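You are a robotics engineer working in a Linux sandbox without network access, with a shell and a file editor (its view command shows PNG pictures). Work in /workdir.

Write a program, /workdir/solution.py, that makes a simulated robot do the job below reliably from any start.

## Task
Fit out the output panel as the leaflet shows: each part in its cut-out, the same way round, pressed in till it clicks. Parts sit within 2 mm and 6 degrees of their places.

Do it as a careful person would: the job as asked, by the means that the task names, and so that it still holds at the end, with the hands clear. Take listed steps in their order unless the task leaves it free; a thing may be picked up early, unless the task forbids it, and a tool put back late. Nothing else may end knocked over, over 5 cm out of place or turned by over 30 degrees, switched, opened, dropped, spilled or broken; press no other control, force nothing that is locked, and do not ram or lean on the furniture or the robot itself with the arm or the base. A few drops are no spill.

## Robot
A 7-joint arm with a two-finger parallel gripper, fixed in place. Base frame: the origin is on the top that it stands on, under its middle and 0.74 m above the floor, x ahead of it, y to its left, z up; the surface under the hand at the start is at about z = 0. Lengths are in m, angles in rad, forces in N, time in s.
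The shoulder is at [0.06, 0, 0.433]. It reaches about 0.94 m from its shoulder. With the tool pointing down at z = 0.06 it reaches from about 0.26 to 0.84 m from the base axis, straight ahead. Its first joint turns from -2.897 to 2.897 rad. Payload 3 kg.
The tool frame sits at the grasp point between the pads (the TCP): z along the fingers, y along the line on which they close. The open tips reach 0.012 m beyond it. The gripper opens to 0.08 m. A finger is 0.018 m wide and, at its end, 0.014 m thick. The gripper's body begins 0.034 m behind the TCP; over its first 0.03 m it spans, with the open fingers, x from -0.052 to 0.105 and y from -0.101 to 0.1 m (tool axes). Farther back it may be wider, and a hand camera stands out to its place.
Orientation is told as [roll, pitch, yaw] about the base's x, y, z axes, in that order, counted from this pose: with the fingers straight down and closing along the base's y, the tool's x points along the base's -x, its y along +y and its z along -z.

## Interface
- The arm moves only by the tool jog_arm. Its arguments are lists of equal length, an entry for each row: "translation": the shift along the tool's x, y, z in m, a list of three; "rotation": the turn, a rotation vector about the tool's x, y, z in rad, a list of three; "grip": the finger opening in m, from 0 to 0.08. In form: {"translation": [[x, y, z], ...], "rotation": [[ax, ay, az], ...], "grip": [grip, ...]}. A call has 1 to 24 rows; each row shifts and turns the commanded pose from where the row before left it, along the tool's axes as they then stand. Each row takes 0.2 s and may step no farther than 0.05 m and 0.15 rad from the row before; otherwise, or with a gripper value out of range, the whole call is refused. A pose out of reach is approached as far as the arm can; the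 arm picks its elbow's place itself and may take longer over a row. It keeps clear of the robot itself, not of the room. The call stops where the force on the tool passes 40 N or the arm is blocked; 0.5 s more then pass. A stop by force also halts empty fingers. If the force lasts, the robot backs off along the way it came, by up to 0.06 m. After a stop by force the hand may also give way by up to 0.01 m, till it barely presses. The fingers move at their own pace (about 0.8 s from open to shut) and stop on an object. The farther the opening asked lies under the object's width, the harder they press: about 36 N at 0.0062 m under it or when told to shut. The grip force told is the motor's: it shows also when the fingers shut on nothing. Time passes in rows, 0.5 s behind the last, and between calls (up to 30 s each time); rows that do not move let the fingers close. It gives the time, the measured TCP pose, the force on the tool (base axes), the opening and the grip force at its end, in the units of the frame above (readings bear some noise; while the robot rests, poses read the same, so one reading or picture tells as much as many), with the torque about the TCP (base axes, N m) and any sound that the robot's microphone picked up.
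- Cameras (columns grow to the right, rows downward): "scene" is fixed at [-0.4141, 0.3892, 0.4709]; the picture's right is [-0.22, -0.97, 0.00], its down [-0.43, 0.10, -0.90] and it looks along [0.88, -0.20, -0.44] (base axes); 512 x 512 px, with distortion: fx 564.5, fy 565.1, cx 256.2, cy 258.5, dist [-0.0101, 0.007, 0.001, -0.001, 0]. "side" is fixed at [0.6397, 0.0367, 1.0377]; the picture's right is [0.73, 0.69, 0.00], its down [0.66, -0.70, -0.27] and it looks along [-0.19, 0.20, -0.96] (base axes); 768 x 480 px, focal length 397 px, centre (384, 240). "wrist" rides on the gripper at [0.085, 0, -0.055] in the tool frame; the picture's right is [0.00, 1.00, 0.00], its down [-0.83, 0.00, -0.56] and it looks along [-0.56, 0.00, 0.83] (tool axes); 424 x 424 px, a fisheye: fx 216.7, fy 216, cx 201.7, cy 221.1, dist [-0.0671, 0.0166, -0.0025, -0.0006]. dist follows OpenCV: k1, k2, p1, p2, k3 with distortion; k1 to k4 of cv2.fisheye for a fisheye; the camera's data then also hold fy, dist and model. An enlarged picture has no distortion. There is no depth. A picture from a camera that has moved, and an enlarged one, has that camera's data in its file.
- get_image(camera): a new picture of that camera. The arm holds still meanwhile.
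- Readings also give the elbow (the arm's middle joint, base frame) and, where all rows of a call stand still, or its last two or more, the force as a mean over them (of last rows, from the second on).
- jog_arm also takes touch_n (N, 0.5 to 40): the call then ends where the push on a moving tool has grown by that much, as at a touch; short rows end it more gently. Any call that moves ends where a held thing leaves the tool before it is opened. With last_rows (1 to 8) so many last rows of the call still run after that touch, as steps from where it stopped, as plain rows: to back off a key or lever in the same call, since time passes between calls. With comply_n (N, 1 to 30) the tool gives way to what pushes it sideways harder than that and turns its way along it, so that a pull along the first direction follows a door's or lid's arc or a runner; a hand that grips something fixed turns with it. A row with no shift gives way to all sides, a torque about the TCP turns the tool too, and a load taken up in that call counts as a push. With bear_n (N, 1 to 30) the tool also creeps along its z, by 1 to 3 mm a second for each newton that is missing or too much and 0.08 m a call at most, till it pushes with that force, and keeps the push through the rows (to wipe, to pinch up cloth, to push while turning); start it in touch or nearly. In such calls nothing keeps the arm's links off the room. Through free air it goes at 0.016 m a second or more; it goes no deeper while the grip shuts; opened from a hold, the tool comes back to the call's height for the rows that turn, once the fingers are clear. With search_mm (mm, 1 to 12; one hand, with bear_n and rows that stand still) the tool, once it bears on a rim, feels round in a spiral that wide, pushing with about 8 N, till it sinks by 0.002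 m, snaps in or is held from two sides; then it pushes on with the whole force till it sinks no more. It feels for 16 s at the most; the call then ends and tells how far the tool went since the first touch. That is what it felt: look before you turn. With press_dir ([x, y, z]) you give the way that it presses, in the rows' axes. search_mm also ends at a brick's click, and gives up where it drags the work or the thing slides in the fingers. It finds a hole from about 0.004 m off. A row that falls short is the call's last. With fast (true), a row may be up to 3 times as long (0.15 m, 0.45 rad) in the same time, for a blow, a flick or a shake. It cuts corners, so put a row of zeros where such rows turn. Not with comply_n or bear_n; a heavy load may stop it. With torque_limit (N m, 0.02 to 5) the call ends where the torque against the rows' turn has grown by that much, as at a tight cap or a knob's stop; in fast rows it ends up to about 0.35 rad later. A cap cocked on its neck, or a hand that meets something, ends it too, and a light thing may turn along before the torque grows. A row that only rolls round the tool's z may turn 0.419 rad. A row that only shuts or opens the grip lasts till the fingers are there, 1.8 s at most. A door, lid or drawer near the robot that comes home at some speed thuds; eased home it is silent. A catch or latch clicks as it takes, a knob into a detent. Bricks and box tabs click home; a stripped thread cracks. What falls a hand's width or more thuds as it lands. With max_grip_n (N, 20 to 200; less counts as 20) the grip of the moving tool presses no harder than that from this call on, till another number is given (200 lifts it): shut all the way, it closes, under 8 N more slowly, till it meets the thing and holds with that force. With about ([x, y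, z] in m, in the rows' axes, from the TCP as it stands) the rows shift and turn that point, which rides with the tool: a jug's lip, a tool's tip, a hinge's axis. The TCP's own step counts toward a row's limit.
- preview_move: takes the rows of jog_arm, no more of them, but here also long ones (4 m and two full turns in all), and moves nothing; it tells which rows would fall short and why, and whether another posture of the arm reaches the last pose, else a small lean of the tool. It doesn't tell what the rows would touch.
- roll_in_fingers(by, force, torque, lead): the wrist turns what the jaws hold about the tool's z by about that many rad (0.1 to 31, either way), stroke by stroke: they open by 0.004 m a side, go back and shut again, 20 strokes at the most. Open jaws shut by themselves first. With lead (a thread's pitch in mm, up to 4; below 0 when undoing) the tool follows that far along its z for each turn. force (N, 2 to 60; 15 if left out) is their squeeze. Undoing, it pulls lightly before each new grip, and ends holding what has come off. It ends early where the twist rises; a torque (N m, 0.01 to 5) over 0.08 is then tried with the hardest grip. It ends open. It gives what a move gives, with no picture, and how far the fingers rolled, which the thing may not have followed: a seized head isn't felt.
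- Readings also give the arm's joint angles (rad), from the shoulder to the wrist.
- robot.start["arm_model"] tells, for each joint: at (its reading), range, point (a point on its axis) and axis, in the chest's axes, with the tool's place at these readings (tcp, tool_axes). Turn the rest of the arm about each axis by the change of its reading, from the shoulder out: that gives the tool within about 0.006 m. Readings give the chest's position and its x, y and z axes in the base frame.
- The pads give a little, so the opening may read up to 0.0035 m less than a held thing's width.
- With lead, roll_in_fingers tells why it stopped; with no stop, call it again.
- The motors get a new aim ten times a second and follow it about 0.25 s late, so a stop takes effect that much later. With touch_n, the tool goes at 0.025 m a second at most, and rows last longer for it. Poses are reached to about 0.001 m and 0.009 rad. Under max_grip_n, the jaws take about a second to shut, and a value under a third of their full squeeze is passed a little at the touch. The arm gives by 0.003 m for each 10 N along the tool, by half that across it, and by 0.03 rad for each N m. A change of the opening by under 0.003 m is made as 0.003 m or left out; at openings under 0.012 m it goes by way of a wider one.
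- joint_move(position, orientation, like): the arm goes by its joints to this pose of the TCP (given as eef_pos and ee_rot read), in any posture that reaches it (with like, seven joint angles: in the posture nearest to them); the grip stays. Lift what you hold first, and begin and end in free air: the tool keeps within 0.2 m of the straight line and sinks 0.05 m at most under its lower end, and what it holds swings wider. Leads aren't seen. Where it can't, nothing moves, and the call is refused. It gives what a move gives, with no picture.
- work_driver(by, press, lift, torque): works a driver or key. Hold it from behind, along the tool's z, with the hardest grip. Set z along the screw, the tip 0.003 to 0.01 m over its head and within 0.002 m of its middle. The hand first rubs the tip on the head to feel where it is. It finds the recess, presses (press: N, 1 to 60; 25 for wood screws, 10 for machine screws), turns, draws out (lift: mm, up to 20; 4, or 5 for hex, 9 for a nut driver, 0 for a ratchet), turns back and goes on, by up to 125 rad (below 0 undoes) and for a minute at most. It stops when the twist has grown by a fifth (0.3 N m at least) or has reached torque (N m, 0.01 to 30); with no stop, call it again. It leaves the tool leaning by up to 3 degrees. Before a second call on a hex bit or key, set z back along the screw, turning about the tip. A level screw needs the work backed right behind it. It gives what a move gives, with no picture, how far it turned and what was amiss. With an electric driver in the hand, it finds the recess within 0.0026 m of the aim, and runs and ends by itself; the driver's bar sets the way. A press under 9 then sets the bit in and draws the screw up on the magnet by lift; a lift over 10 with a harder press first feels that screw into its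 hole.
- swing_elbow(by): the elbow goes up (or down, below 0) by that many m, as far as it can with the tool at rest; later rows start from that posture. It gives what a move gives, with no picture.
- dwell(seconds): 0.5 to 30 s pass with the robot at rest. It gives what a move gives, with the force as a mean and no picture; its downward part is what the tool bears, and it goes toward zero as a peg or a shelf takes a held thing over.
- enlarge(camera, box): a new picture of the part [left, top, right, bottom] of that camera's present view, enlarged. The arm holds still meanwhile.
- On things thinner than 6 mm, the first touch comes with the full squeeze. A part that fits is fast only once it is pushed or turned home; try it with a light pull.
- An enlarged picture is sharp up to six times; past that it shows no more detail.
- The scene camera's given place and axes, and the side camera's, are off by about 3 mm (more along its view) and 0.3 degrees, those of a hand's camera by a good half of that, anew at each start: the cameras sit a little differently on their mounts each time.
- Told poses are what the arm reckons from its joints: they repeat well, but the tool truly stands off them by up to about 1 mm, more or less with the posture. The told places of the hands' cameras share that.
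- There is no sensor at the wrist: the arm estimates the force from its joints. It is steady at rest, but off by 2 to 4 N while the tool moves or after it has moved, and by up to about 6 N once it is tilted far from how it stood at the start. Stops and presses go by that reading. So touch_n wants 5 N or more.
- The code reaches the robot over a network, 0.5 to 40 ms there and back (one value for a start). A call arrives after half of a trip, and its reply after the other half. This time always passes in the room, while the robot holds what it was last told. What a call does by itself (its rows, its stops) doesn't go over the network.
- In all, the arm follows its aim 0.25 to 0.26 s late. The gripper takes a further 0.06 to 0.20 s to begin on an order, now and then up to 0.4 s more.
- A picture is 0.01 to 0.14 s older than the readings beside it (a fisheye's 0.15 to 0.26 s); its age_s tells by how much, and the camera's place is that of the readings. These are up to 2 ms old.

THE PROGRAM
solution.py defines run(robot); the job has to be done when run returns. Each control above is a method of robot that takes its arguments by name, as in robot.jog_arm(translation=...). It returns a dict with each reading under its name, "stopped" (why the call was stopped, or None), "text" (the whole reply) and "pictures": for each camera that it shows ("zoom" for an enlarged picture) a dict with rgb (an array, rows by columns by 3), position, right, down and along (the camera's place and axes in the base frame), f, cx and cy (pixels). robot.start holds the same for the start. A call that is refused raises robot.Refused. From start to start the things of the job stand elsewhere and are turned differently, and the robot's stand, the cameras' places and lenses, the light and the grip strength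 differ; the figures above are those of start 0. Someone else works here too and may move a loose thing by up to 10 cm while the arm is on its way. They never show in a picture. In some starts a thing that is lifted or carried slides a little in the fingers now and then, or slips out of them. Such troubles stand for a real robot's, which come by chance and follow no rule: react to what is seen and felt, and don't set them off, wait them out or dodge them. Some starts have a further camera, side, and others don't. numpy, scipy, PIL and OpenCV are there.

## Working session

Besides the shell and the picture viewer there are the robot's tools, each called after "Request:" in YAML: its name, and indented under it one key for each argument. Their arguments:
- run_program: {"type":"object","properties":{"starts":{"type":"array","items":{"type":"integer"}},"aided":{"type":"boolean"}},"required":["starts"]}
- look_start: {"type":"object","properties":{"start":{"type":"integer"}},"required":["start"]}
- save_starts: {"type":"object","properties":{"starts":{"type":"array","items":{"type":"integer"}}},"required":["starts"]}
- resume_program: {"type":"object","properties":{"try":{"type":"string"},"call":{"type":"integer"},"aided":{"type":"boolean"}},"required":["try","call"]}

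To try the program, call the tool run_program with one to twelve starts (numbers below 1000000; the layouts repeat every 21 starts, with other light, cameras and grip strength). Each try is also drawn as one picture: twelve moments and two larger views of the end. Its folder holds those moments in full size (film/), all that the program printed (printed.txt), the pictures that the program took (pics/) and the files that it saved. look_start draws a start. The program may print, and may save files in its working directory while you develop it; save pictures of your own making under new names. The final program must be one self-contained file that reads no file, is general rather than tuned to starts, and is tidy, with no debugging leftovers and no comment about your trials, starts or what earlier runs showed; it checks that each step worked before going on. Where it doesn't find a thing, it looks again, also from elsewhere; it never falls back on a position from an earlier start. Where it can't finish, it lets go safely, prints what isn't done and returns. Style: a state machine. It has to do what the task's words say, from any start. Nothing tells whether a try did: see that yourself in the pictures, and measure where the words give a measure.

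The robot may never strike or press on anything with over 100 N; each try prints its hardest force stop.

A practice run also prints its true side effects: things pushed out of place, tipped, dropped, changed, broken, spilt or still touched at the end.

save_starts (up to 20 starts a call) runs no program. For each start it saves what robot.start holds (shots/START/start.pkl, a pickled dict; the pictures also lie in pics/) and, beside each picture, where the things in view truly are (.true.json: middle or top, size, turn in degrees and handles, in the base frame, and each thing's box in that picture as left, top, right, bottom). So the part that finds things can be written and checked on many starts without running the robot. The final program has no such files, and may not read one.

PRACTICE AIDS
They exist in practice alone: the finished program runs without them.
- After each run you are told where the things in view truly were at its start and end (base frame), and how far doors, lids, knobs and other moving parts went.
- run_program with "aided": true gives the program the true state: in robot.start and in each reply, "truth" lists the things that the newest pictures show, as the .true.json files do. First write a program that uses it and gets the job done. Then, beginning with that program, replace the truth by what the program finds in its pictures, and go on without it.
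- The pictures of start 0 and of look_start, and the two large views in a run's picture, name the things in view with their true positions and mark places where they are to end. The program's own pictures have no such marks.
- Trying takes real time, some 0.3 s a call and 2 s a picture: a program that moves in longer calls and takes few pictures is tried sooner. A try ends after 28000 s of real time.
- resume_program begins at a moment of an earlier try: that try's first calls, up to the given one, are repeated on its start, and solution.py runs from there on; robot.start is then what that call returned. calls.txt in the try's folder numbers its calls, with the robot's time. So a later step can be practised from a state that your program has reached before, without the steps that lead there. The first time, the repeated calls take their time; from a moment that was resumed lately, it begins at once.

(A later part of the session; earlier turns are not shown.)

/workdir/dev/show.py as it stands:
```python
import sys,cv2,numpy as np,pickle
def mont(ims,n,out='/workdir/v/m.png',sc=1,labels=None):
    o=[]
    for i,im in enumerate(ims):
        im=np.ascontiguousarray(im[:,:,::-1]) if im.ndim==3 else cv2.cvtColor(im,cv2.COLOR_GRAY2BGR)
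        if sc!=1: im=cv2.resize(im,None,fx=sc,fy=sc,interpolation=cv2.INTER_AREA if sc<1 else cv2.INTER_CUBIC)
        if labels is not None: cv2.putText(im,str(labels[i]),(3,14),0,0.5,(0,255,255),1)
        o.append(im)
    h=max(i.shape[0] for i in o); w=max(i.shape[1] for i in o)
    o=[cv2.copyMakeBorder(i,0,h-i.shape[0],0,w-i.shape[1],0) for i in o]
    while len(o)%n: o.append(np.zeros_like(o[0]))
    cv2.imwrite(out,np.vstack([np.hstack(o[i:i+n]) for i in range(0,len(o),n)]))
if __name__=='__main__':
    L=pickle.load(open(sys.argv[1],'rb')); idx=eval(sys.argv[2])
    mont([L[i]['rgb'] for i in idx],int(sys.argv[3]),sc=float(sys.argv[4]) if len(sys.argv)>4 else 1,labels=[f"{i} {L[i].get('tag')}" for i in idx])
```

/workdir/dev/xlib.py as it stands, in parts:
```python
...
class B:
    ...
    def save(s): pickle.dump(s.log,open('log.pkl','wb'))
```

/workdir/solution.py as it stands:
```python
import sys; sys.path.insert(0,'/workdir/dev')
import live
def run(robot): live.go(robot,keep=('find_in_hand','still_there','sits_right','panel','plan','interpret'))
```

Request:
run_program:
  starts: [129,139,140,141,142,143,144,145,146,147,148,149]

```text
start 129: the program ran to its end; ended at 975 s after 830 calls; force stops 0; side effects: none; picture: runs/037_start129/film.png
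truly, at the start (base frame, m): mains outlet middle [0.2, 0.373, 0.023], turned -56.0 degrees; mains outlet middle [0.121, 0.277, 0.028], turned 179.0 degrees; volt meter middle [0.74, 0.109, 0.023], turned 98.0 degrees; charging module middle [0.818, 0.205, 0.015], turned 89.0 degrees; rocker switch middle [0.628, 0.128, 0.026], turned 66.0 degrees; reset breaker middle [0.681, 0.052, 0.01], turned -62.0 degrees; pilot lamp middle [0.804, 0.142, 0.015], turned -78.0 degrees
truly, at the end (base frame, m): mains outlet middle [0.424, 0.237, 0.038], turned 0.0 degrees; mains outlet middle [0.366, 0.237, 0.038], turned 0.0 degrees; volt meter middle [0.492, 0.261, 0.039], turned 0.0 degrees; charging module middle [0.491, 0.213, 0.037], turned -1.0 degrees; rocker switch middle [0.554, 0.259, 0.041], turned 0.0 degrees; reset breaker middle [0.536, 0.213, 0.04], turned -126.0 degrees; pilot lamp middle [0.565, 0.212, 0.041], turned -123.0 degrees; output panel middle [0.456, 0.239, 0.042], turned 0.0 degrees; output panel pallet middle [0.455, 0.24, 0.023], turned 0.0 degrees; panel leaflet middle [0.538, 0.495, 0.133], turned 4.0 degrees
Fitted: mains outlet
Fitted: mains outlet
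Fitted: volt meter
Fitted: charging module
Fitted: rocker switch
Fitted: pilot lamp
Fitted: reset breaker
All parts are fitted.
outF1 outT24 outF0 metT32 metF0 modT179 WITHDRAW LOSE@inspect modT179 modT84 modF1 swiT85 slid(-5,-1,4|0.9) swiF0 lamT49 slid(-5,4,0|0.9) lamF2 breT83 breT83 slid(-6,-1,5|0.9) LOSE@carry_over breF1 BACK_OFF real=1001

start 139: the program ran to its end; ended at 876 s after 751 calls; force stops 0; side effects: none; picture: runs/037_start139/film.png
truly, at the start (base frame, m): mains outlet middle [0.302, -0.086, 0.028], turned 27.0 degrees; mains outlet middle [0.123, -0.189, 0.028], turned -113.0 degrees; volt meter middle [0.143, -0.57, 0.027], turned -97.0 degrees; charging module middle [0.206, -0.757, 0.015], turned -180.0 degrees; rocker switch middle [0.346, -0.76, 0.02], turned -90.0 degrees; reset breaker middle [0.079, -0.675, 0.01], turned 178.0 degrees; pilot lamp middle [0.112, -0.698, 0.015], turned -16.0 degrees; output panel middle [0.24, -0.405, 0.042], turned -90.0 degrees; output panel pallet middle [0.24, -0.405, 0.023], turned -90.0 degrees
truly, at the end (base frame, m): mains outlet middle [0.238, -0.315, 0.038], turned -90.0 degrees; mains outlet middle [0.238, -0.373, 0.038], turned -90.0 degrees; volt meter middle [0.262, -0.441, 0.039], turned -90.0 degrees; charging module middle [0.214, -0.441, 0.037], turned -91.0 degrees; rocker switch middle [0.26, -0.503, 0.041], turned -91.0 degrees; reset breaker middle [0.213, -0.485, 0.04], turned -4.0 degrees; pilot lamp middle [0.213, -0.514, 0.041], turned -165.0 degrees; output panel middle [0.24, -0.405, 0.042], turned -90.0 degrees; output panel pallet middle [0.24, -0.405, 0.023], turned -90.0 degrees; panel leaflet middle [0.494, -0.415, 0.133], turned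 -85.0 degrees
Fitted: mains outlet
Fitted: mains outlet
Fitted: volt meter
Fitted: charging module
Fitted: rocker switch
Fitted: pilot lamp
Fitted: reset breaker
All parts are fitted.
outF0 outF0 metF0 modT49 modF1 swiT66 WITHDRAW swiT63 WITHDRAW swiT60 slid(-5,1,18|0.8) swiF0 lamT86 slid(-2,2,2|0.9) lamT85 lamF1 breT84 breF0 real=893

start 140: the program ran to its end; ended at 848 s after 772 calls; force stops 0; side effects: none; picture: runs/037_start140/film.png
truly, at the start (base frame, m): mains outlet middle [0.233, 0.338, 0.021], turned 22.0 degrees; mains outlet middle [0.306, 0.071, 0.028], turned 77.0 degrees; volt meter middle [0.73, 0.245, 0.027], turned 0.0 degrees; charging module middle [0.747, 0.072, 0.023], turned -2.0 degrees; rocker switch middle [0.768, 0.329, 0.017], turned 88.0 degrees; reset breaker middle [0.805, 0.079, 0.024], turned -55.0 degrees; pilot lamp middle [0.874, 0.195, 0.008], turned -177.0 degrees; panel leaflet middle [0.522, 0.432, 0.133], turned 0.0 degrees; output panel middle [0.505, 0.19, 0.042], turned 0.0 degrees; output panel pallet middle [0.505, 0.19, 0.023], turned 0.0 degrees
truly, at the end (base frame, m): mains outlet middle [0.473, 0.188, 0.038], turned 0.0 degrees; mains outlet middle [0.415, 0.188, 0.038], turned 0.0 degrees; volt meter middle [0.541, 0.212, 0.039], turned 0.0 degrees; charging module middle [0.541, 0.164, 0.037], turned 1.0 degrees; rocker switch middle [0.603, 0.21, 0.041], turned 0.0 degrees; reset breaker middle [0.585, 0.163, 0.04], turned -111.0 degrees; pilot lamp middle [0.614, 0.163, 0.041], turned 166.0 degrees; output panel middle [0.505, 0.19, 0.042], turned 0.0 degrees; output panel pallet middle [0.505, 0.19, 0.023], turned 0.0 degrees; panel leaflet middle [0.522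, 0.432, 0.133], turned 0.0 degrees
Fitted: mains outlet
Fitted: mains outlet
Fitted: volt meter
Fitted: charging module
Fitted: rocker switch
Fitted: pilot lamp
Fitted: reset breaker
All parts are fitted.
outF0 outT82 slid(0,-0,11|0.8) outF0 metF1 modT90 LOSE@carry_over modT53 modF0 swiF0 LOSE@carry_over swiF0 lamT84 lamT85 lamF1 breT85 breF1 real=876

start 141: the program ran to its end; ended at 836 s after 721 calls; force stops 0; side effects: none; picture: runs/037_start141/film.png
truly, at the start (base frame, m): mains outlet middle [0.155, 0.335, 0.028], turned 0.0 degrees; mains outlet middle [0.191, 0.44, 0.021], turned -113.0 degrees; volt meter middle [0.63, 0.345, 0.027], turned 0.0 degrees; charging module middle [0.768, 0.271, 0.015], turned 66.0 degrees; rocker switch middle [0.678, 0.178, 0.026], turned 179.0 degrees; reset breaker middle [0.638, 0.395, 0.024], turned -97.0 degrees; pilot lamp middle [0.576, 0.126, 0.008], turned -82.0 degrees; output panel middle [0.405, 0.29, 0.042], turned 0.0 degrees; output panel pallet middle [0.405, 0.29, 0.023], turned 0.0 degrees
truly, at the end (base frame, m): mains outlet middle [0.316, 0.287, 0.038], turned 0.0 degrees; mains outlet middle [0.374, 0.287, 0.038], turned 0.0 degrees; volt meter middle [0.442, 0.311, 0.039], turned 0.0 degrees; charging module middle [0.442, 0.263, 0.037], turned -179.0 degrees; rocker switch middle [0.504, 0.309, 0.041], turned 0.0 degrees; reset breaker middle [0.486, 0.262, 0.04], turned -115.0 degrees; pilot lamp middle [0.515, 0.262, 0.041], turned -64.0 degrees; output panel middle [0.406, 0.289, 0.042], turned 0.0 degrees; output panel pallet middle [0.405, 0.29, 0.023], turned 0.0 degrees; panel leaflet middle [0.453, 0.563, 0.133], turned -2.0 degrees
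Fitted: mains outlet
Fitted: mains outlet
Fitted: volt meter
Fitted: charging module
Fitted: rocker switch
Fitted: pilot lamp
Fitted: reset breaker
All parts are fitted.
outF0 outT82 slid(0,0,11|0.6) outF0 metF1 modT180 modT84 LOSE@carry_over modF0 swiT85 swiF0 slid(-1,2,1|0.8) lamT85 slid(0,-0,16|0.9) lamF1 breT85 slid(-4,3,33|0.9) breF0 real=880

start 142: the program ran to its end; ended at 745 s after 645 calls; force stops 0; side effects: none; picture: runs/037_start142/film.png
truly, at the start (base frame, m): mains outlet middle [0.299, 0.199, 0.028], turned -106.0 degrees; mains outlet middle [0.247, -0.006, 0.028], turned 60.0 degrees; volt meter middle [0.619, -0.202, 0.027], turned -45.0 degrees; charging module middle [0.551, -0.417, 0.015], turned -58.0 degrees; rocker switch middle [0.687, -0.337, 0.017], turned -69.0 degrees; reset breaker middle [0.681, -0.192, 0.024], turned -145.0 degrees; pilot lamp middle [0.484, -0.251, 0.022], turned -171.0 degrees; output panel middle [0.421, -0.081, 0.042], turned -45.0 degrees
truly, at the end (base frame, m): mains outlet middle [0.356, -0.019, 0.038], turned -45.0 degrees; mains outlet middle [0.397, -0.06, 0.038], turned -45.0 degrees; volt meter middle [0.462, -0.091, 0.039], turned -45.0 degrees; charging module middle [0.428, -0.125, 0.037], turned -46.0 degrees; rocker switch middle [0.504, -0.136, 0.041], turned -46.0 degrees; reset breaker middle [0.458, -0.157, 0.04], turned 152.0 degrees; pilot lamp middle [0.479, -0.177, 0.041], turned 153.0 degrees; output panel middle [0.421, -0.081, 0.042], turned -45.0 degrees; output panel pallet middle [0.421, -0.081, 0.023], turned -45.0 degrees; panel leaflet middle [0.628, 0.072, 0.133], turned -49.0 degrees
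Fitted: mains outlet
Fitted: mains outlet
Fitted: volt meter
Fitted: charging module
Fitted: rocker switch
Fitted: pilot lamp
Fitted: reset breaker
All parts are fitted.
outF0 outF0 metF1 modT180 modT84 modF1 swiF1 lamT85 lamF1 breT84 slid(0,-0,14|0.9) breF0 real=804

start 143: the program ran to its end; ended at 916 s after 764 calls; force stops 0; side effects: none; picture: runs/037_start143/film.png
truly, at the start (base frame, m): mains outlet middle [0.055, 0.335, 0.028], turned 0.0 degrees; mains outlet middle [0.073, 0.408, 0.028], turned -157.0 degrees; volt meter middle [0.675, 0.337, 0.014], turned -116.0 degrees; charging module middle [0.59, 0.435, 0.015], turned -169.0 degrees; rocker switch middle [0.646, 0.158, 0.019], turned -62.0 degrees; reset breaker middle [0.569, 0.159, 0.016], turned -6.0 degrees; pilot lamp middle [0.665, 0.276, 0.008], turned -133.0 degrees; output panel middle [0.305, 0.29, 0.042], turned 0.0 degrees; output panel pallet middle [0.305, 0.29, 0.023], turned 0.0 degrees
truly, at the end (base frame, m): mains outlet middle [0.273, 0.288, 0.038], turned 0.0 degrees; mains outlet middle [0.215, 0.288, 0.038], turned 0.0 degrees; volt meter middle [0.341, 0.312, 0.039], turned 0.0 degrees; charging module middle [0.341, 0.264, 0.037], turned 0.0 degrees; rocker switch middle [0.403, 0.31, 0.041], turned 0.0 degrees; reset breaker middle [0.385, 0.263, 0.04], turned -55.0 degrees; pilot lamp middle [0.414, 0.263, 0.041], turned 142.0 degrees; output panel middle [0.305, 0.29, 0.042], turned 0.0 degrees; output panel pallet middle [0.305, 0.29, 0.023], turned 0.0 degrees; panel leaflet middle [0.262, 0.568, 0.133], turned -3.0 degrees
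Fitted: mains outlet
Fitted: mains outlet
Fitted: volt meter
Fitted: charging module
Fitted: rocker switch
Fitted: pilot lamp
Fitted: reset breaker
All parts are fitted.
outF0 outF0 metT82 LOSE@set_down metT83 metF0 modT180 slid(-2,1,2|0.9) modT84 modF0 swiT40 swiF0 lamT87 lamF1 breT128 breT83 breF0 real=953

start 144: the program ran to its end; ended at 866 s after 732 calls; force stops 0; side effects: none; picture: runs/037_start144/film.png
truly, at the start (base frame, m): mains outlet middle [0.332, 0.098, 0.028], turned 85.0 degrees; mains outlet middle [0.17, 0.217, 0.028], turned -143.0 degrees; volt meter middle [0.856, 0.034, 0.024], turned -20.0 degrees; charging module middle [0.869, 0.208, 0.015], turned 116.0 degrees; rocker switch middle [0.795, 0.195, 0.031], turned 0.0 degrees; reset breaker middle [0.759, 0.244, 0.024], turned -105.0 degrees; pilot lamp middle [0.839, 0.106, 0.022], turned 141.0 degrees; output panel middle [0.505, 0.14, 0.042], turned 0.0 degrees; output panel pallet middle [0.505, 0.14, 0.023], turned 0.0 degrees; panel leaflet middle [0.536, 0.381, 0.133], turned 0.0 degrees
truly, at the end (base frame, m): mains outlet middle [0.415, 0.138, 0.038], turned 0.0 degrees; mains outlet middle [0.473, 0.138, 0.038], turned 0.0 degrees; volt meter middle [0.541, 0.162, 0.039], turned 0.0 degrees; charging module middle [0.541, 0.114, 0.037], turned 1.0 degrees; rocker switch middle [0.603, 0.16, 0.041], turned 0.0 degrees; reset breaker middle [0.585, 0.113, 0.04], turned -111.0 degrees; pilot lamp middle [0.614, 0.113, 0.041], turned -20.0 degrees; output panel middle [0.505, 0.14, 0.042], turned 0.0 degrees; output panel pallet middle [0.505, 0.14, 0.023], turned 0.0 degrees; panel leaflet middle [0.536, 0.381, 0.133], turned 0.0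 degrees
Fitted: mains outlet
Fitted: mains outlet
Fitted: volt meter
Fitted: charging module
Fitted: rocker switch
Fitted: pilot lamp
Fitted: reset breaker
All parts are fitted.
outF0 outF0 slid(-3,-0,12|0.7) metT32 metF1 modT180 slid(1,-1,8|0.9) modT83 modF0 swiF0 lamT86 slid(2,-2,26|0.5) lamT86 lamF0 breT85 breT84 breF0 real=899

start 145: the program ran to its end; ended at 895 s after 750 calls; force stops 0; side effects: none; picture: runs/037_start145/film.png
truly, at the start (base frame, m): mains outlet middle [0.223, 0.257, 0.028], turned 150.0 degrees; mains outlet middle [0.188, 0.171, 0.028], turned -59.0 degrees; volt meter middle [0.773, 0.258, 0.014], turned -74.0 degrees; charging module middle [0.666, 0.174, 0.023], turned -173.0 degrees; rocker switch middle [0.731, 0.427, 0.017], turned 87.0 degrees; reset breaker middle [0.758, 0.35, 0.01], turned -29.0 degrees; pilot lamp middle [0.565, 0.158, 0.008], turned 82.0 degrees
truly, at the end (base frame, m): mains outlet middle [0.315, 0.288, 0.038], turned 0.0 degrees; mains outlet middle [0.373, 0.288, 0.038], turned 0.0 degrees; volt meter middle [0.441, 0.312, 0.039], turned 0.0 degrees; charging module middle [0.441, 0.264, 0.037], turned 0.0 degrees; rocker switch middle [0.503, 0.31, 0.041], turned 0.0 degrees; reset breaker middle [0.485, 0.263, 0.04], turned 166.0 degrees; pilot lamp middle [0.514, 0.263, 0.041], turned -64.0 degrees; output panel middle [0.405, 0.29, 0.042], turned 0.0 degrees; output panel pallet middle [0.405, 0.29, 0.023], turned 0.0 degrees; panel leaflet middle [0.407, 0.566, 0.133], turned -3.0 degrees
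Fitted: mains outlet
Fitted: mains outlet
Fitted: volt meter
Fitted: charging module
Fitted: rocker switch
Fitted: pilot lamp
Fitted: reset breaker
All parts are fitted.
outF0 outT1 outF0 metT82 metT83 metF1 modT80 modF1 swiF0 lamT86 slid(-2,1,14|0.9) lamT85 lamF1 breT83 slid(-2,2,1|0.8) breT84 breF1 real=917

start 146: the program ran to its end; ended at 768 s after 669 calls; force stops 0; side effects: none; picture: runs/037_start146/film.png
truly, at the start (base frame, m): mains outlet middle [0.11, 0.401, 0.028], turned -128.0 degrees; mains outlet middle [0.213, 0.191, 0.028], turned -62.0 degrees; volt meter middle [0.566, 0.193, 0.027], turned -42.0 degrees; charging module middle [0.628, 0.404, 0.024], turned 9.0 degrees; rocker switch middle [0.571, 0.283, 0.026], turned -180.0 degrees; reset breaker middle [0.687, 0.42, 0.017], turned -27.0 degrees; pilot lamp middle [0.789, 0.187, 0.008], turned 164.0 degrees; output panel middle [0.405, 0.29, 0.042], turned 0.0 degrees; output panel pallet middle [0.405, 0.29, 0.023], turned 0.0 degrees; panel leaflet middle [0.381, 0.558, 0.133], turned -2.0 degrees
truly, at the end (base frame, m): mains outlet middle [0.373, 0.287, 0.038], turned 0.0 degrees; mains outlet middle [0.315, 0.287, 0.038], turned 0.0 degrees; volt meter middle [0.441, 0.311, 0.039], turned 0.0 degrees; charging module middle [0.441, 0.263, 0.037], turned 179.0 degrees; rocker switch middle [0.503, 0.309, 0.041], turned -1.0 degrees; reset breaker middle [0.485, 0.262, 0.04], turned -116.0 degrees; pilot lamp middle [0.514, 0.262, 0.041], turned -121.0 degrees; output panel middle [0.405, 0.289, 0.042], turned 0.0 degrees; output panel pallet middle [0.405, 0.29, 0.023], turned 0.0 degrees; panel leaflet middle [0.381, 0.558, 0.133],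 turned -2.0 degrees
Fitted: mains outlet
Fitted: mains outlet
Fitted: volt meter
Fitted: charging module
Fitted: rocker switch
Fitted: pilot lamp
Fitted: reset breaker
All parts are fitted.
outT0 outF0 outF0 metF1 modT81 modF0 slid(-0,2,1|0.9) swiT85 swiF0 lamT86 lamF0 breT54 breF1 real=819

start 147: the program ran to its end; ended at 846 s after 728 calls; force stops 0; side effects: none; picture: runs/037_start147/film.png
truly, at the start (base frame, m): mains outlet middle [0.049, 0.336, 0.023], turned 165.0 degrees; mains outlet middle [0.272, 0.14, 0.021], turned 101.0 degrees; volt meter middle [0.773, 0.179, 0.014], turned 67.0 degrees; charging module middle [0.639, 0.173, 0.024], turned -24.0 degrees; rocker switch middle [0.695, 0.345, 0.031], turned 0.0 degrees; reset breaker middle [0.623, 0.423, 0.017], turned 23.0 degrees; pilot lamp middle [0.732, 0.393, 0.022], turned 16.0 degrees; panel leaflet middle [0.362, 0.572, 0.133], turned -2.0 degrees; output panel middle [0.405, 0.29, 0.042], turned 0.0 degrees; output panel pallet middle [0.405, 0.29, 0.023], turned 0.0 degrees
truly, at the end (base frame, m): mains outlet middle [0.315, 0.288, 0.038], turned 0.0 degrees; mains outlet middle [0.373, 0.288, 0.038], turned 0.0 degrees; volt meter middle [0.441, 0.312, 0.039], turned 0.0 degrees; charging module middle [0.441, 0.264, 0.037], turned 180.0 degrees; rocker switch middle [0.503, 0.31, 0.041], turned 0.0 degrees; reset breaker middle [0.485, 0.263, 0.04], turned -114.0 degrees; pilot lamp middle [0.514, 0.263, 0.041], turned -123.0 degrees; output panel middle [0.405, 0.29, 0.042], turned 0.0 degrees; output panel pallet middle [0.405, 0.29, 0.023], turned 0.0 degrees; panel leaflet middle [0.362, 0.572, 0.133], turned -2.0 degrees
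Fitted: mains outlet
Fitted: mains outlet
Fitted: volt meter
Fitted: charging module
Fitted: rocker switch
Fitted: pilot lamp
Fitted: reset breaker
All parts are fitted.
outT39 outF0 outT82 outF0 metT83 metF1 modT90 modF0 swiF0 lamT86 slid(-1,0,30|0.9) lamT85 lamF1 breT54 breF1 real=872

start 148: the program ran to its end; ended at 773 s after 675 calls; force stops 0; side effects: none; picture: runs/037_start148/film.png
truly, at the start (base frame, m): mains outlet middle [0.25, 0.319, 0.025], turned 55.0 degrees; mains outlet middle [0.167, 0.274, 0.028], turned 178.0 degrees; volt meter middle [0.752, 0.072, 0.027], turned 106.0 degrees; charging module middle [0.637, 0.031, 0.01], turned 172.0 degrees; rocker switch middle [0.711, 0.334, 0.017], turned 97.0 degrees; reset breaker middle [0.834, 0.058, 0.017], turned -158.0 degrees; pilot lamp middle [0.788, 0.348, 0.008], turned 82.0 degrees
truly, at the end (base frame, m): mains outlet middle [0.473, 0.188, 0.038], turned 0.0 degrees; mains outlet middle [0.415, 0.188, 0.038], turned 0.0 degrees; volt meter middle [0.541, 0.212, 0.039], turned 0.0 degrees; charging module middle [0.541, 0.164, 0.037], turned 0.0 degrees; rocker switch middle [0.603, 0.21, 0.041], turned -1.0 degrees; reset breaker middle [0.585, 0.163, 0.04], turned -140.0 degrees; pilot lamp middle [0.614, 0.163, 0.041], turned 135.0 degrees; output panel middle [0.505, 0.19, 0.042], turned 0.0 degrees; output panel pallet middle [0.505, 0.19, 0.023], turned 0.0 degrees; panel leaflet middle [0.515, 0.459, 0.133], turned 0.0 degrees
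Fitted: mains outlet
Fitted: mains outlet
Fitted: volt meter
Fitted: charging module
Fitted: rocker switch
Fitted: pilot lamp
Fitted: reset breaker
All parts are fitted.
outF0 outT30 outF0 metF1 modT84 modF0 swiF0 lamT85 lamT85 lamF1 breT55 slid(-4,3,3|1.0) breF1 real=817

start 149: the program ran to its end; ended at 990 s after 805 calls; force stops 0; side effects: none; picture: runs/037_start149/film.png
truly, at the start (base frame, m): mains outlet middle [0.271, 0.097, 0.028], turned 138.0 degrees; mains outlet middle [0.247, -0.042, 0.028], turned -45.0 degrees; volt meter middle [0.654, -0.308, 0.027], turned -45.0 degrees; charging module middle [0.597, -0.53, 0.015], turned -20.0 degrees; rocker switch middle [0.766, -0.393, 0.014], turned -63.0 degrees; reset breaker middle [0.499, -0.348, 0.024], turned 131.0 degrees; pilot lamp middle [0.682, -0.473, 0.008], turned -85.0 degrees; panel leaflet middle [0.634, 0.016, 0.133], turned -49.0 degrees; output panel middle [0.456, -0.187, 0.042], turned -45.0 degrees; output panel pallet middle [0.456, -0.187, 0.023], turned -45.0 degrees
truly, at the end (base frame, m): mains outlet middle [0.391, -0.125, 0.038], turned -45.0 degrees; mains outlet middle [0.432, -0.166, 0.038], turned -45.0 degrees; volt meter middle [0.497, -0.198, 0.039], turned -45.0 degrees; charging module middle [0.463, -0.231, 0.037], turned 136.0 degrees; rocker switch middle [0.539, -0.243, 0.041], turned -45.0 degrees; reset breaker middle [0.493, -0.263, 0.04], turned -139.0 degrees; pilot lamp middle [0.514, -0.284, 0.041], turned 64.0 degrees; output panel middle [0.456, -0.188, 0.042], turned -45.0 degrees; output panel pallet middle [0.456, -0.187, 0.023], turned -45.0 degrees; panel leaflet middle [0.634, 0.016, 0.133], turned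 -49.0 degrees
Fitted: mains outlet
Fitted: mains outlet
Fitted: volt meter
Fitted: charging module
Fitted: rocker switch
Fitted: pilot lamp
Fitted: reset breaker
All parts are fitted.
outF0 slid(1,2,1|0.3) LOSE@carry_over outF0 outF0 metF0 modT180 modT84 modF0 swiT171 swiT85 swiF0 slid(0,2,1|0.8) lamT86 lamT85 lamF1 breT84 slid(-2,-0,28|0.7) breT84 breF1 real=986
```

```bash
cd /workdir; ls runs/037_start147/pics | tail -n 8; ls runs/037_start147/pics | head -n 12; ls v | head -50; sed -n 1,60p dev/lib.py | cut -c1-200
```

```text
776_zoom.json
776_zoom.png
777_zoom.json
777_zoom.png
780_zoom.json
780_zoom.png
781_zoom.json
781_zoom.png
000_scene.json
000_scene.png
000_side.json
000_side.png
000_wrist.json
000_wrist.png
003_wrist.json
003_wrist.png
007_zoom.json
007_zoom.png
008_zoom.json
008_zoom.png
m.png
m2.png
scene_0.png
scene_18.png
scene_9.png
side_0.png
side_12.png
side_18.png
side_6.png
wrist_0.png
wrist_12.png
import sys,glob,pickle,time,json,os
sys.path.insert(0,'/workdir/dev')
from show import mont
for _f in sorted(glob.glob('/workdir/src/*.py')): exec(compile(open(_f).read(),_f,'exec'))
np.set_printoptions(suppress=True,precision=3,linewidth=170)
def draw(v,items,im=None,gamma=0.7):
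    if im is None: im=(255*(v.rgb/255.)**gamma).astype(np.uint8)
    for sh,pose,col in items:
        idx=sh.visible_samples(carry(invert(pose),v.eye)); u=v.project(carry(pose,sh.samples[idx])); u=np.round(u[v.contains(u,1)]).astype(int)
        im[u[:,1],u[:,0]]=col
        if sh.radius>0.1: im[u[:,1]+1,u[:,0]]=col; im[u[:,1],u[:,0]+1]=col
    return im
def truth(s):
    d={}
    for f in glob.glob(f'/workdir/shots/{s}/pics/*.true.json'):
        for t in json.load(open(f))['things']: d[(t['name'],tuple(t['centre']))]=t
    return list(d.values())
def tpose(t,z=0): return make_pose(about_z(t['yaw']*DEG),[*t['centre'][:2],z])
def cook(x):
    if isinstance(x,tuple) and len(x)==2 and isinstance(x[0],str) and x[0]=='view':
        v=View.__new__(View); v.__dict__.update(x[1]); return v
    if isinstance(x,dict): return {k:cook(v) for k,v in x.items()}
    if isinstance(x,list): return [cook(v) for v in x]
    return x
def data(s): return cook(pickle.load(open(sorted(glob.glob(f'/workdir/runs/*_start{s}/data.pkl'))[-1],'rb')))
def wire(im,v,B,col):
    for P,h in zip(B.poses,B.halves):
        c=np.array([[i,j,k] for i in(-1,1) for j in (-1,1) for k in (-1,1)])*h
        for a in range(8):
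            for b in (1,2,4):
                if not a&b:
                    p=carry(P,np.linspace(c[a],c[a|b],12)); p=p[(p-v.eye)@v.pose[:3,2]>0.01]
                    if len(p)>1: cv2.polylines(im,[np.clip(v.project(p)*16,-1e6,1e6).astype(np.int32)],False,col,1,cv2.LINE_AA,4)
    return im
SETS=[1,2,3,4]+list(range(6,22)); BYNAME={k.name:k for k in KINDS}
def bench_of(D):
    b=Bench(D['pallet']); b.leaflet=D['leaflet']; b.white=panel_colour(D['cal'],b); return b
def evim(e):
    s=e.scores.max(0).reshape(RASTER+2,-1)[1:-1,1:-1]; m=e.scores.argmax(0).reshape(RASTER+2,-1)[1:-1,1:-1]
    col=np.array([[255,0,255],[255,255,255],[255,0,0],[0,90,255],[0,255,0],[255,255,0],[255,140,0]])
    im=np.where(s[...,None]>0,col[m]*s[...,None]+70*(1-s[...,None]),70*(1+s[...,None]))
    return cv2.resize(im.astype(np.uint8),tuple(e.view.size),interpolation=cv2.INTER_NEAREST)
def recs(run):
    f=open(sorted(glob.glob(f'/workdir/runs/*start{run}/rec.pkl'))[-1] if isinstance(run,int) else f'/workdir/runs/{run}/rec.pkl','rb')
    while True:
        try: r=cook(pickle.load(f))
        except Exception: return
        if 'part' in r: r['part']=Part(BYNAME[r['part'][1]],r['part'][2],True)
        B=r['bench']; b=Bench(B['pallet']); b.leaflet=B['leaflet']; b.white=B['white']; b.loose=[Part(BYNAME[k],p,True) for _,k,p in B['loose']]
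        b.fitted={SLOTS[i]:Part(SLOTS[i].kind,p) for i,p in B['fitted']}; r['bench']=b
        if 'part' in r: r['part']=min(b.loose,key=lambda p:length(p.centre-r['part'].centre))
        yield r
def pics(s,a=0,b=9999,opening=0.0):
    d=sorted(glob.glob(f'/workdir/runs/*start{s}'))[-1]; out=[]
    for f in sorted(glob.glob(d+'/pics/*_zoom.json'),key=lambda f:int(os.path.basename(f).split('_')[0])):
        n=int(os.path.basename(f).split('_')[0])
        if a<=n<=b:
            p=json.load(open(f)); p['rgb']=cv2.imread(f[:-4]+'png')[...,::-1].copy(); v=View(p,np.eye(4),opening); v.n=n; out.append(v)
    return out
def first_bench(s):
```

```bash
cd /workdir; ls; ls src dev; wc -l src/*; cat dev/build.py; cat dev/lint.py
```

```text
dev
mont.py
old
pics
runs
shots
solution.py
src
start0
v
dev:
__pycache__
bad1.pkl
bad2.pkl
build.py
built_021.py
built_028.py
built_029.py
c1.py
c2.py
c3.py
c4.py
cal.pkl
e1.py
e2.py
ed.py
f1.py
fitfix.py
fitparts.py
fw.py
h1.py
h2.py
h3.py
hard.pkl
k1.py
k10.py
k11.py
k12.py
k2.py
k3.py
k4.py
k5.py
k6.py
k7.py
k8.py
k8_0.txt
k8_1.txt
k9.py
lg.py
lib.py
lint.py
live.py
mc.pkl
mc.py
mv.py
o1.txt
o2.txt
ortho.py
p1.py
p2.py
p3.py
p4.py
p5.py
p6.py
p7.py
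p8.py
poses.pkl
pr.py
r1.py
r2.py
r3.py
r4.py
r5.py
r6.py
rec.py
resume_drag.py
s1.py
show.py
stub.py
su.py
t1.py
t2.py
t3.py
t4.py
t5.py
t6.py
t7.py
t8.py
t9.py
v1.py
v2.py
x2.py
xlib.py

src:
00_head.py
10_geometry.py
15_shapes.py
20_things.py
30_kinematics.py
40_vision.py
50_bench.py
55_recognition.py
60_arm.py
70_planning.py
80_job.py
    18 src/00_head.py
    87 src/10_geometry.py
   216 src/15_shapes.py
   117 src/20_things.py
   119 src/30_kinematics.py
   237 src/40_vision.py
    99 src/50_bench.py
   364 src/55_recognition.py
   231 src/60_arm.py
   351 src/70_planning.py
   456 src/80_job.py
  2295 total
import glob
open('/workdir/solution.py','w').write('\n\n'.join(open(f).read().rstrip()+'\n' for f in sorted(glob.glob('/workdir/src/*.py'))))
import ast,re,collections,sys
s=open('/workdir/solution.py').read(); t=ast.parse(s)
loads=collections.Counter(n.id for n in ast.walk(t) if isinstance(n,ast.Name) and isinstance(n.ctx,ast.Load))
attrs=collections.Counter(n.attr for n in ast.walk(t) if isinstance(n,ast.Attribute) and isinstance(n.ctx,ast.Load))
for n in ast.walk(t):
    if isinstance(n,(ast.Import,ast.ImportFrom)):
        for a in n.names:
            if not loads[a.asname or a.name]: print('unused import',a.name)
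    if isinstance(n,(ast.FunctionDef,ast.ClassDef)) and not loads[n.name] and not attrs[n.name] and not n.name.startswith('__'): print('unused def',n.name)
    if isinstance(n,ast.Attribute) and isinstance(n.ctx,ast.Store) and not attrs[n.attr]: print('unused attr',n.attr)
    if isinstance(n,ast.FunctionDef):
        l={x.id for x in ast.walk(n) if isinstance(x,ast.Name) and isinstance(x.ctx,ast.Load)}
        for x in ast.walk(n):
            if isinstance(x,ast.Name) and isinstance(x.ctx,ast.Store) and x.id not in l and x.id!='_': print('unused local',n.name,x.id)
        for a in n.args.args:
            if a.arg not in l and a.arg!='self': print('unused arg',n.name,a.arg)
for n in t.body:
    if isinstance(n,ast.Assign):
        for x in ast.walk(n):
            if isinstance(x,ast.Name) and isinstance(x.ctx,ast.Store) and not loads[x.id]: print('unused global',x.id)
import builtins
stores={n.id for n in ast.walk(t) if isinstance(n,ast.Name) and not isinstance(n.ctx,ast.Load)}|{n.name for n in ast.walk(t) if isinstance(n,(ast.FunctionDef,ast.ClassDef,ast.ExceptHandler))}|{n.arg for n in ast.walk(t) if isinstance(n,ast.arg)}|{(a.asname or a.name) for n in ast.walk(t) if isinstance(n,(ast.Import,ast.ImportFrom)) for a in n.names}|set(dir(builtins))
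print('undefined',[k for k in loads if k not in stores])
for i,l in enumerate(s.split('\n'),1):
    if len(l)>120: print(i,len(l),l)
```

```bash
cd /workdir; ls runs/037_start147/pics | head -30; ls runs/037_start147/pics | tail -12
```

```text
000_scene.json
000_scene.png
000_side.json
000_side.png
000_wrist.json
000_wrist.png
003_wrist.json
003_wrist.png
007_zoom.json
007_zoom.png
008_zoom.json
008_zoom.png
012_zoom.json
012_zoom.png
013_zoom.json
013_zoom.png
016_zoom.json
016_zoom.png
017_zoom.json
017_zoom.png
021_zoom.json
021_zoom.png
022_zoom.json
022_zoom.png
026_zoom.json
026_zoom.png
027_zoom.json
027_zoom.png
030_zoom.json
030_zoom.png
732_zoom.json
732_zoom.png
773_zoom.json
773_zoom.png
776_zoom.json
776_zoom.png
777_zoom.json
777_zoom.png
780_zoom.json
780_zoom.png
781_zoom.json
781_zoom.png
```

```bash
cd /workdir; python - <<'E'
from PIL import Image
ims=[Image.open(f'runs/037_start147/pics/{n}_zoom.png').convert('RGB') for n in ('007','008','776','777','780','781')]
print([i.size for i in ims])
W=640
m=Image.new('RGB',(W*3,W*2))
for k,i in enumerate(ims):
    m.paste(i.resize((W,int(W*i.size[1]/i.size[0]))),((k%3)*W,(k//3)*W))
m.save('v/m.png')
E
```

```text
[(424, 424), (424, 424), (424, 424), (424, 424), (424, 424), (424, 424)]
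```

View /workdir/v/m.png

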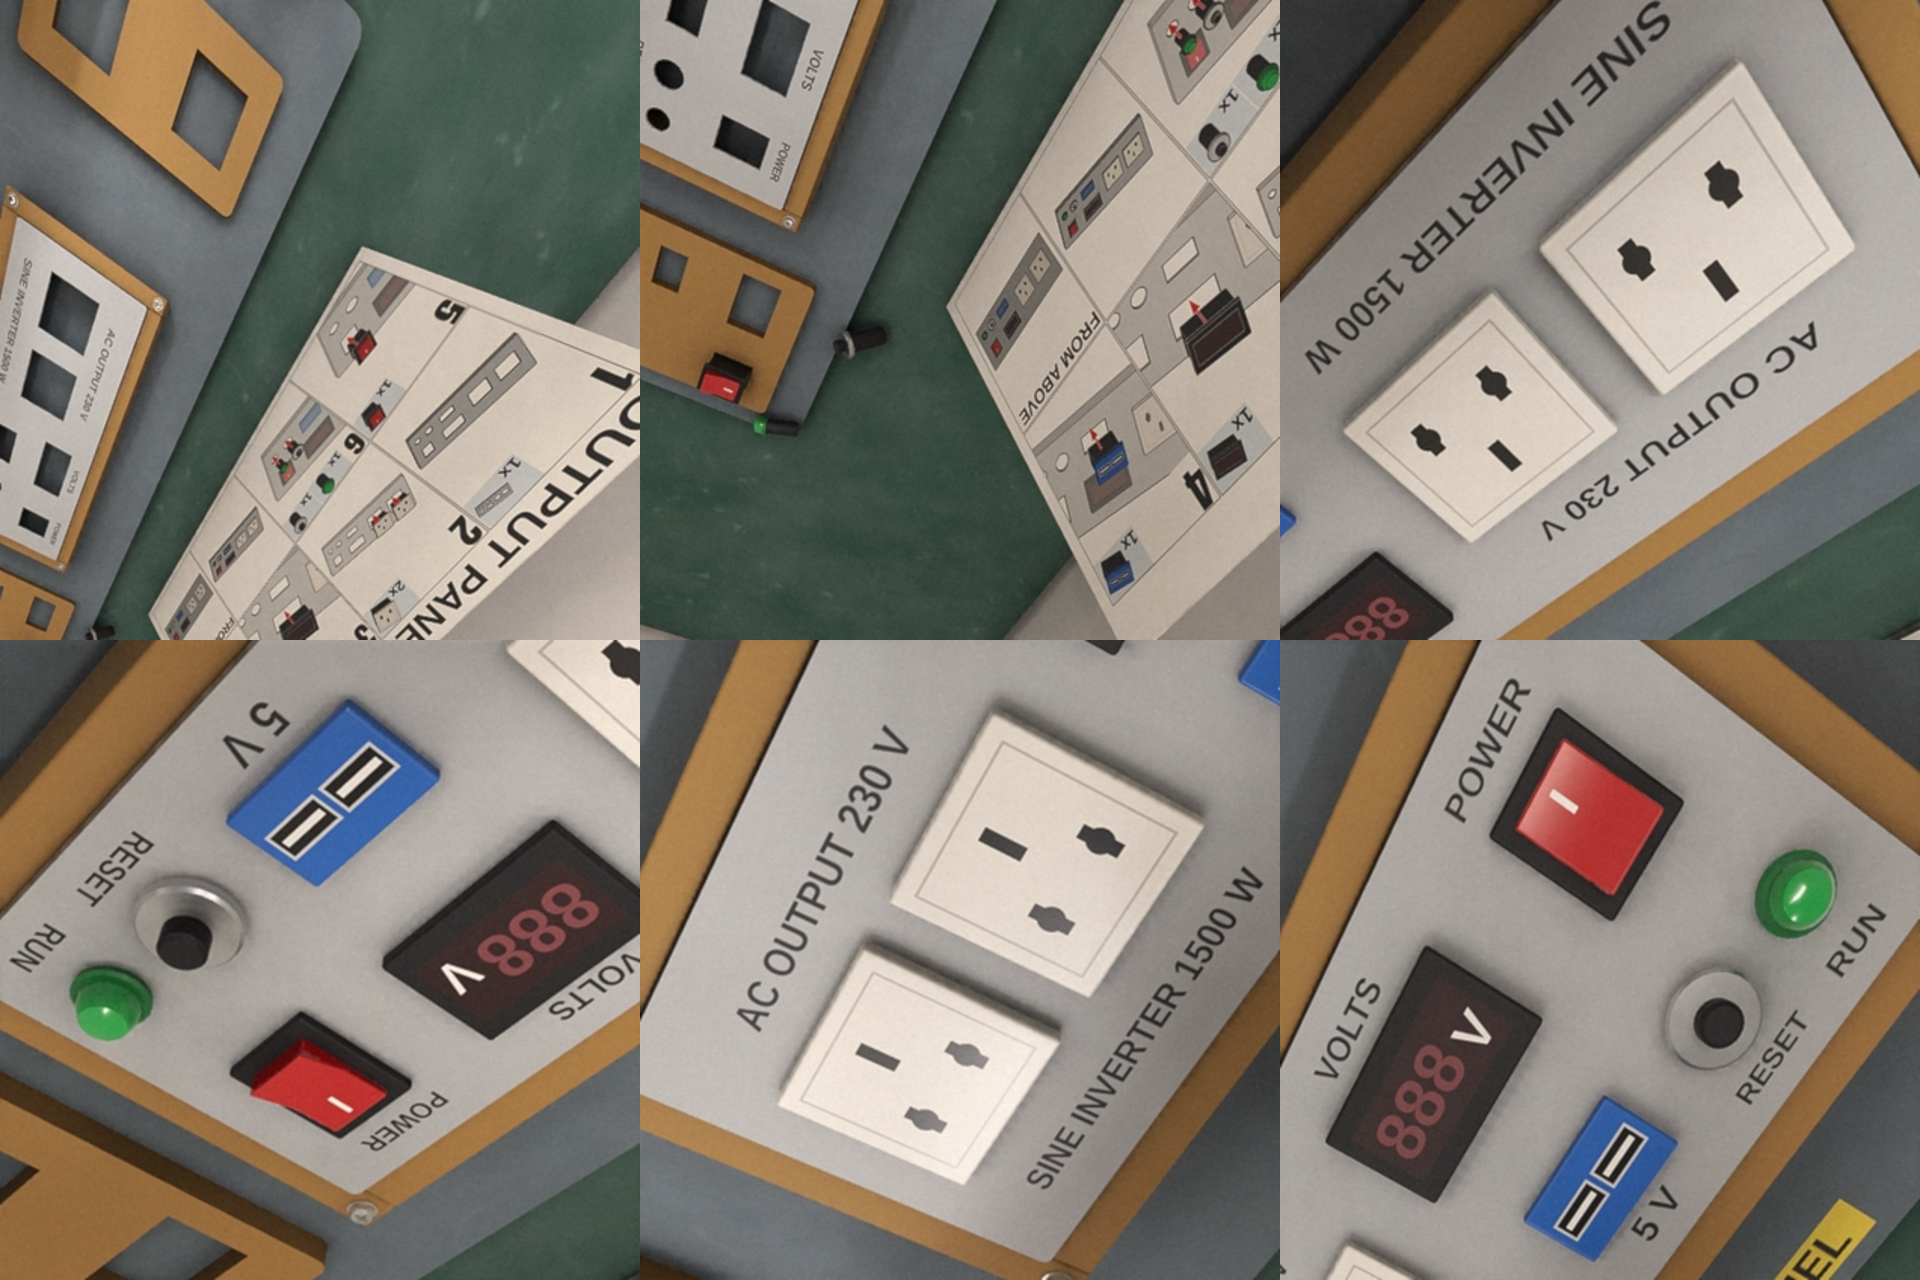

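```bash
cd /workdir; python - <<'E'
from PIL import Image
a=Image.open('runs/037_start147/pics/777_zoom.png').convert('RGB').crop((140,30,300,190)).resize((800,800),Image.BICUBIC)
b=Image.open('runs/037_start147/pics/781_zoom.png').convert('RGB').crop((150,290,280,420)).resize((800,800),Image.BICUBIC)
m=Image.new('RGB',(1600,800)); m.paste(a,(0,0)); m.paste(b,(800,0)); m.save('v/m.png')
E
grep -n -i "module" src/*.py | head -30
```

```text
src/20_things.py:40:MODULE = Kind('charging module', (31, 17), 26, (36, 22), 29.3, BLUE, turns=2,
src/20_things.py:50:KINDS = [OUTLET, METER, MODULE, ROCKER, LAMP, BREAKER]
src/20_things.py:69:SLOTS = [Slot(OUTLET, -90, -2), Slot(OUTLET, -32, -2), Slot(METER, 36, 22), Slot(MODULE, 36, -26),
```

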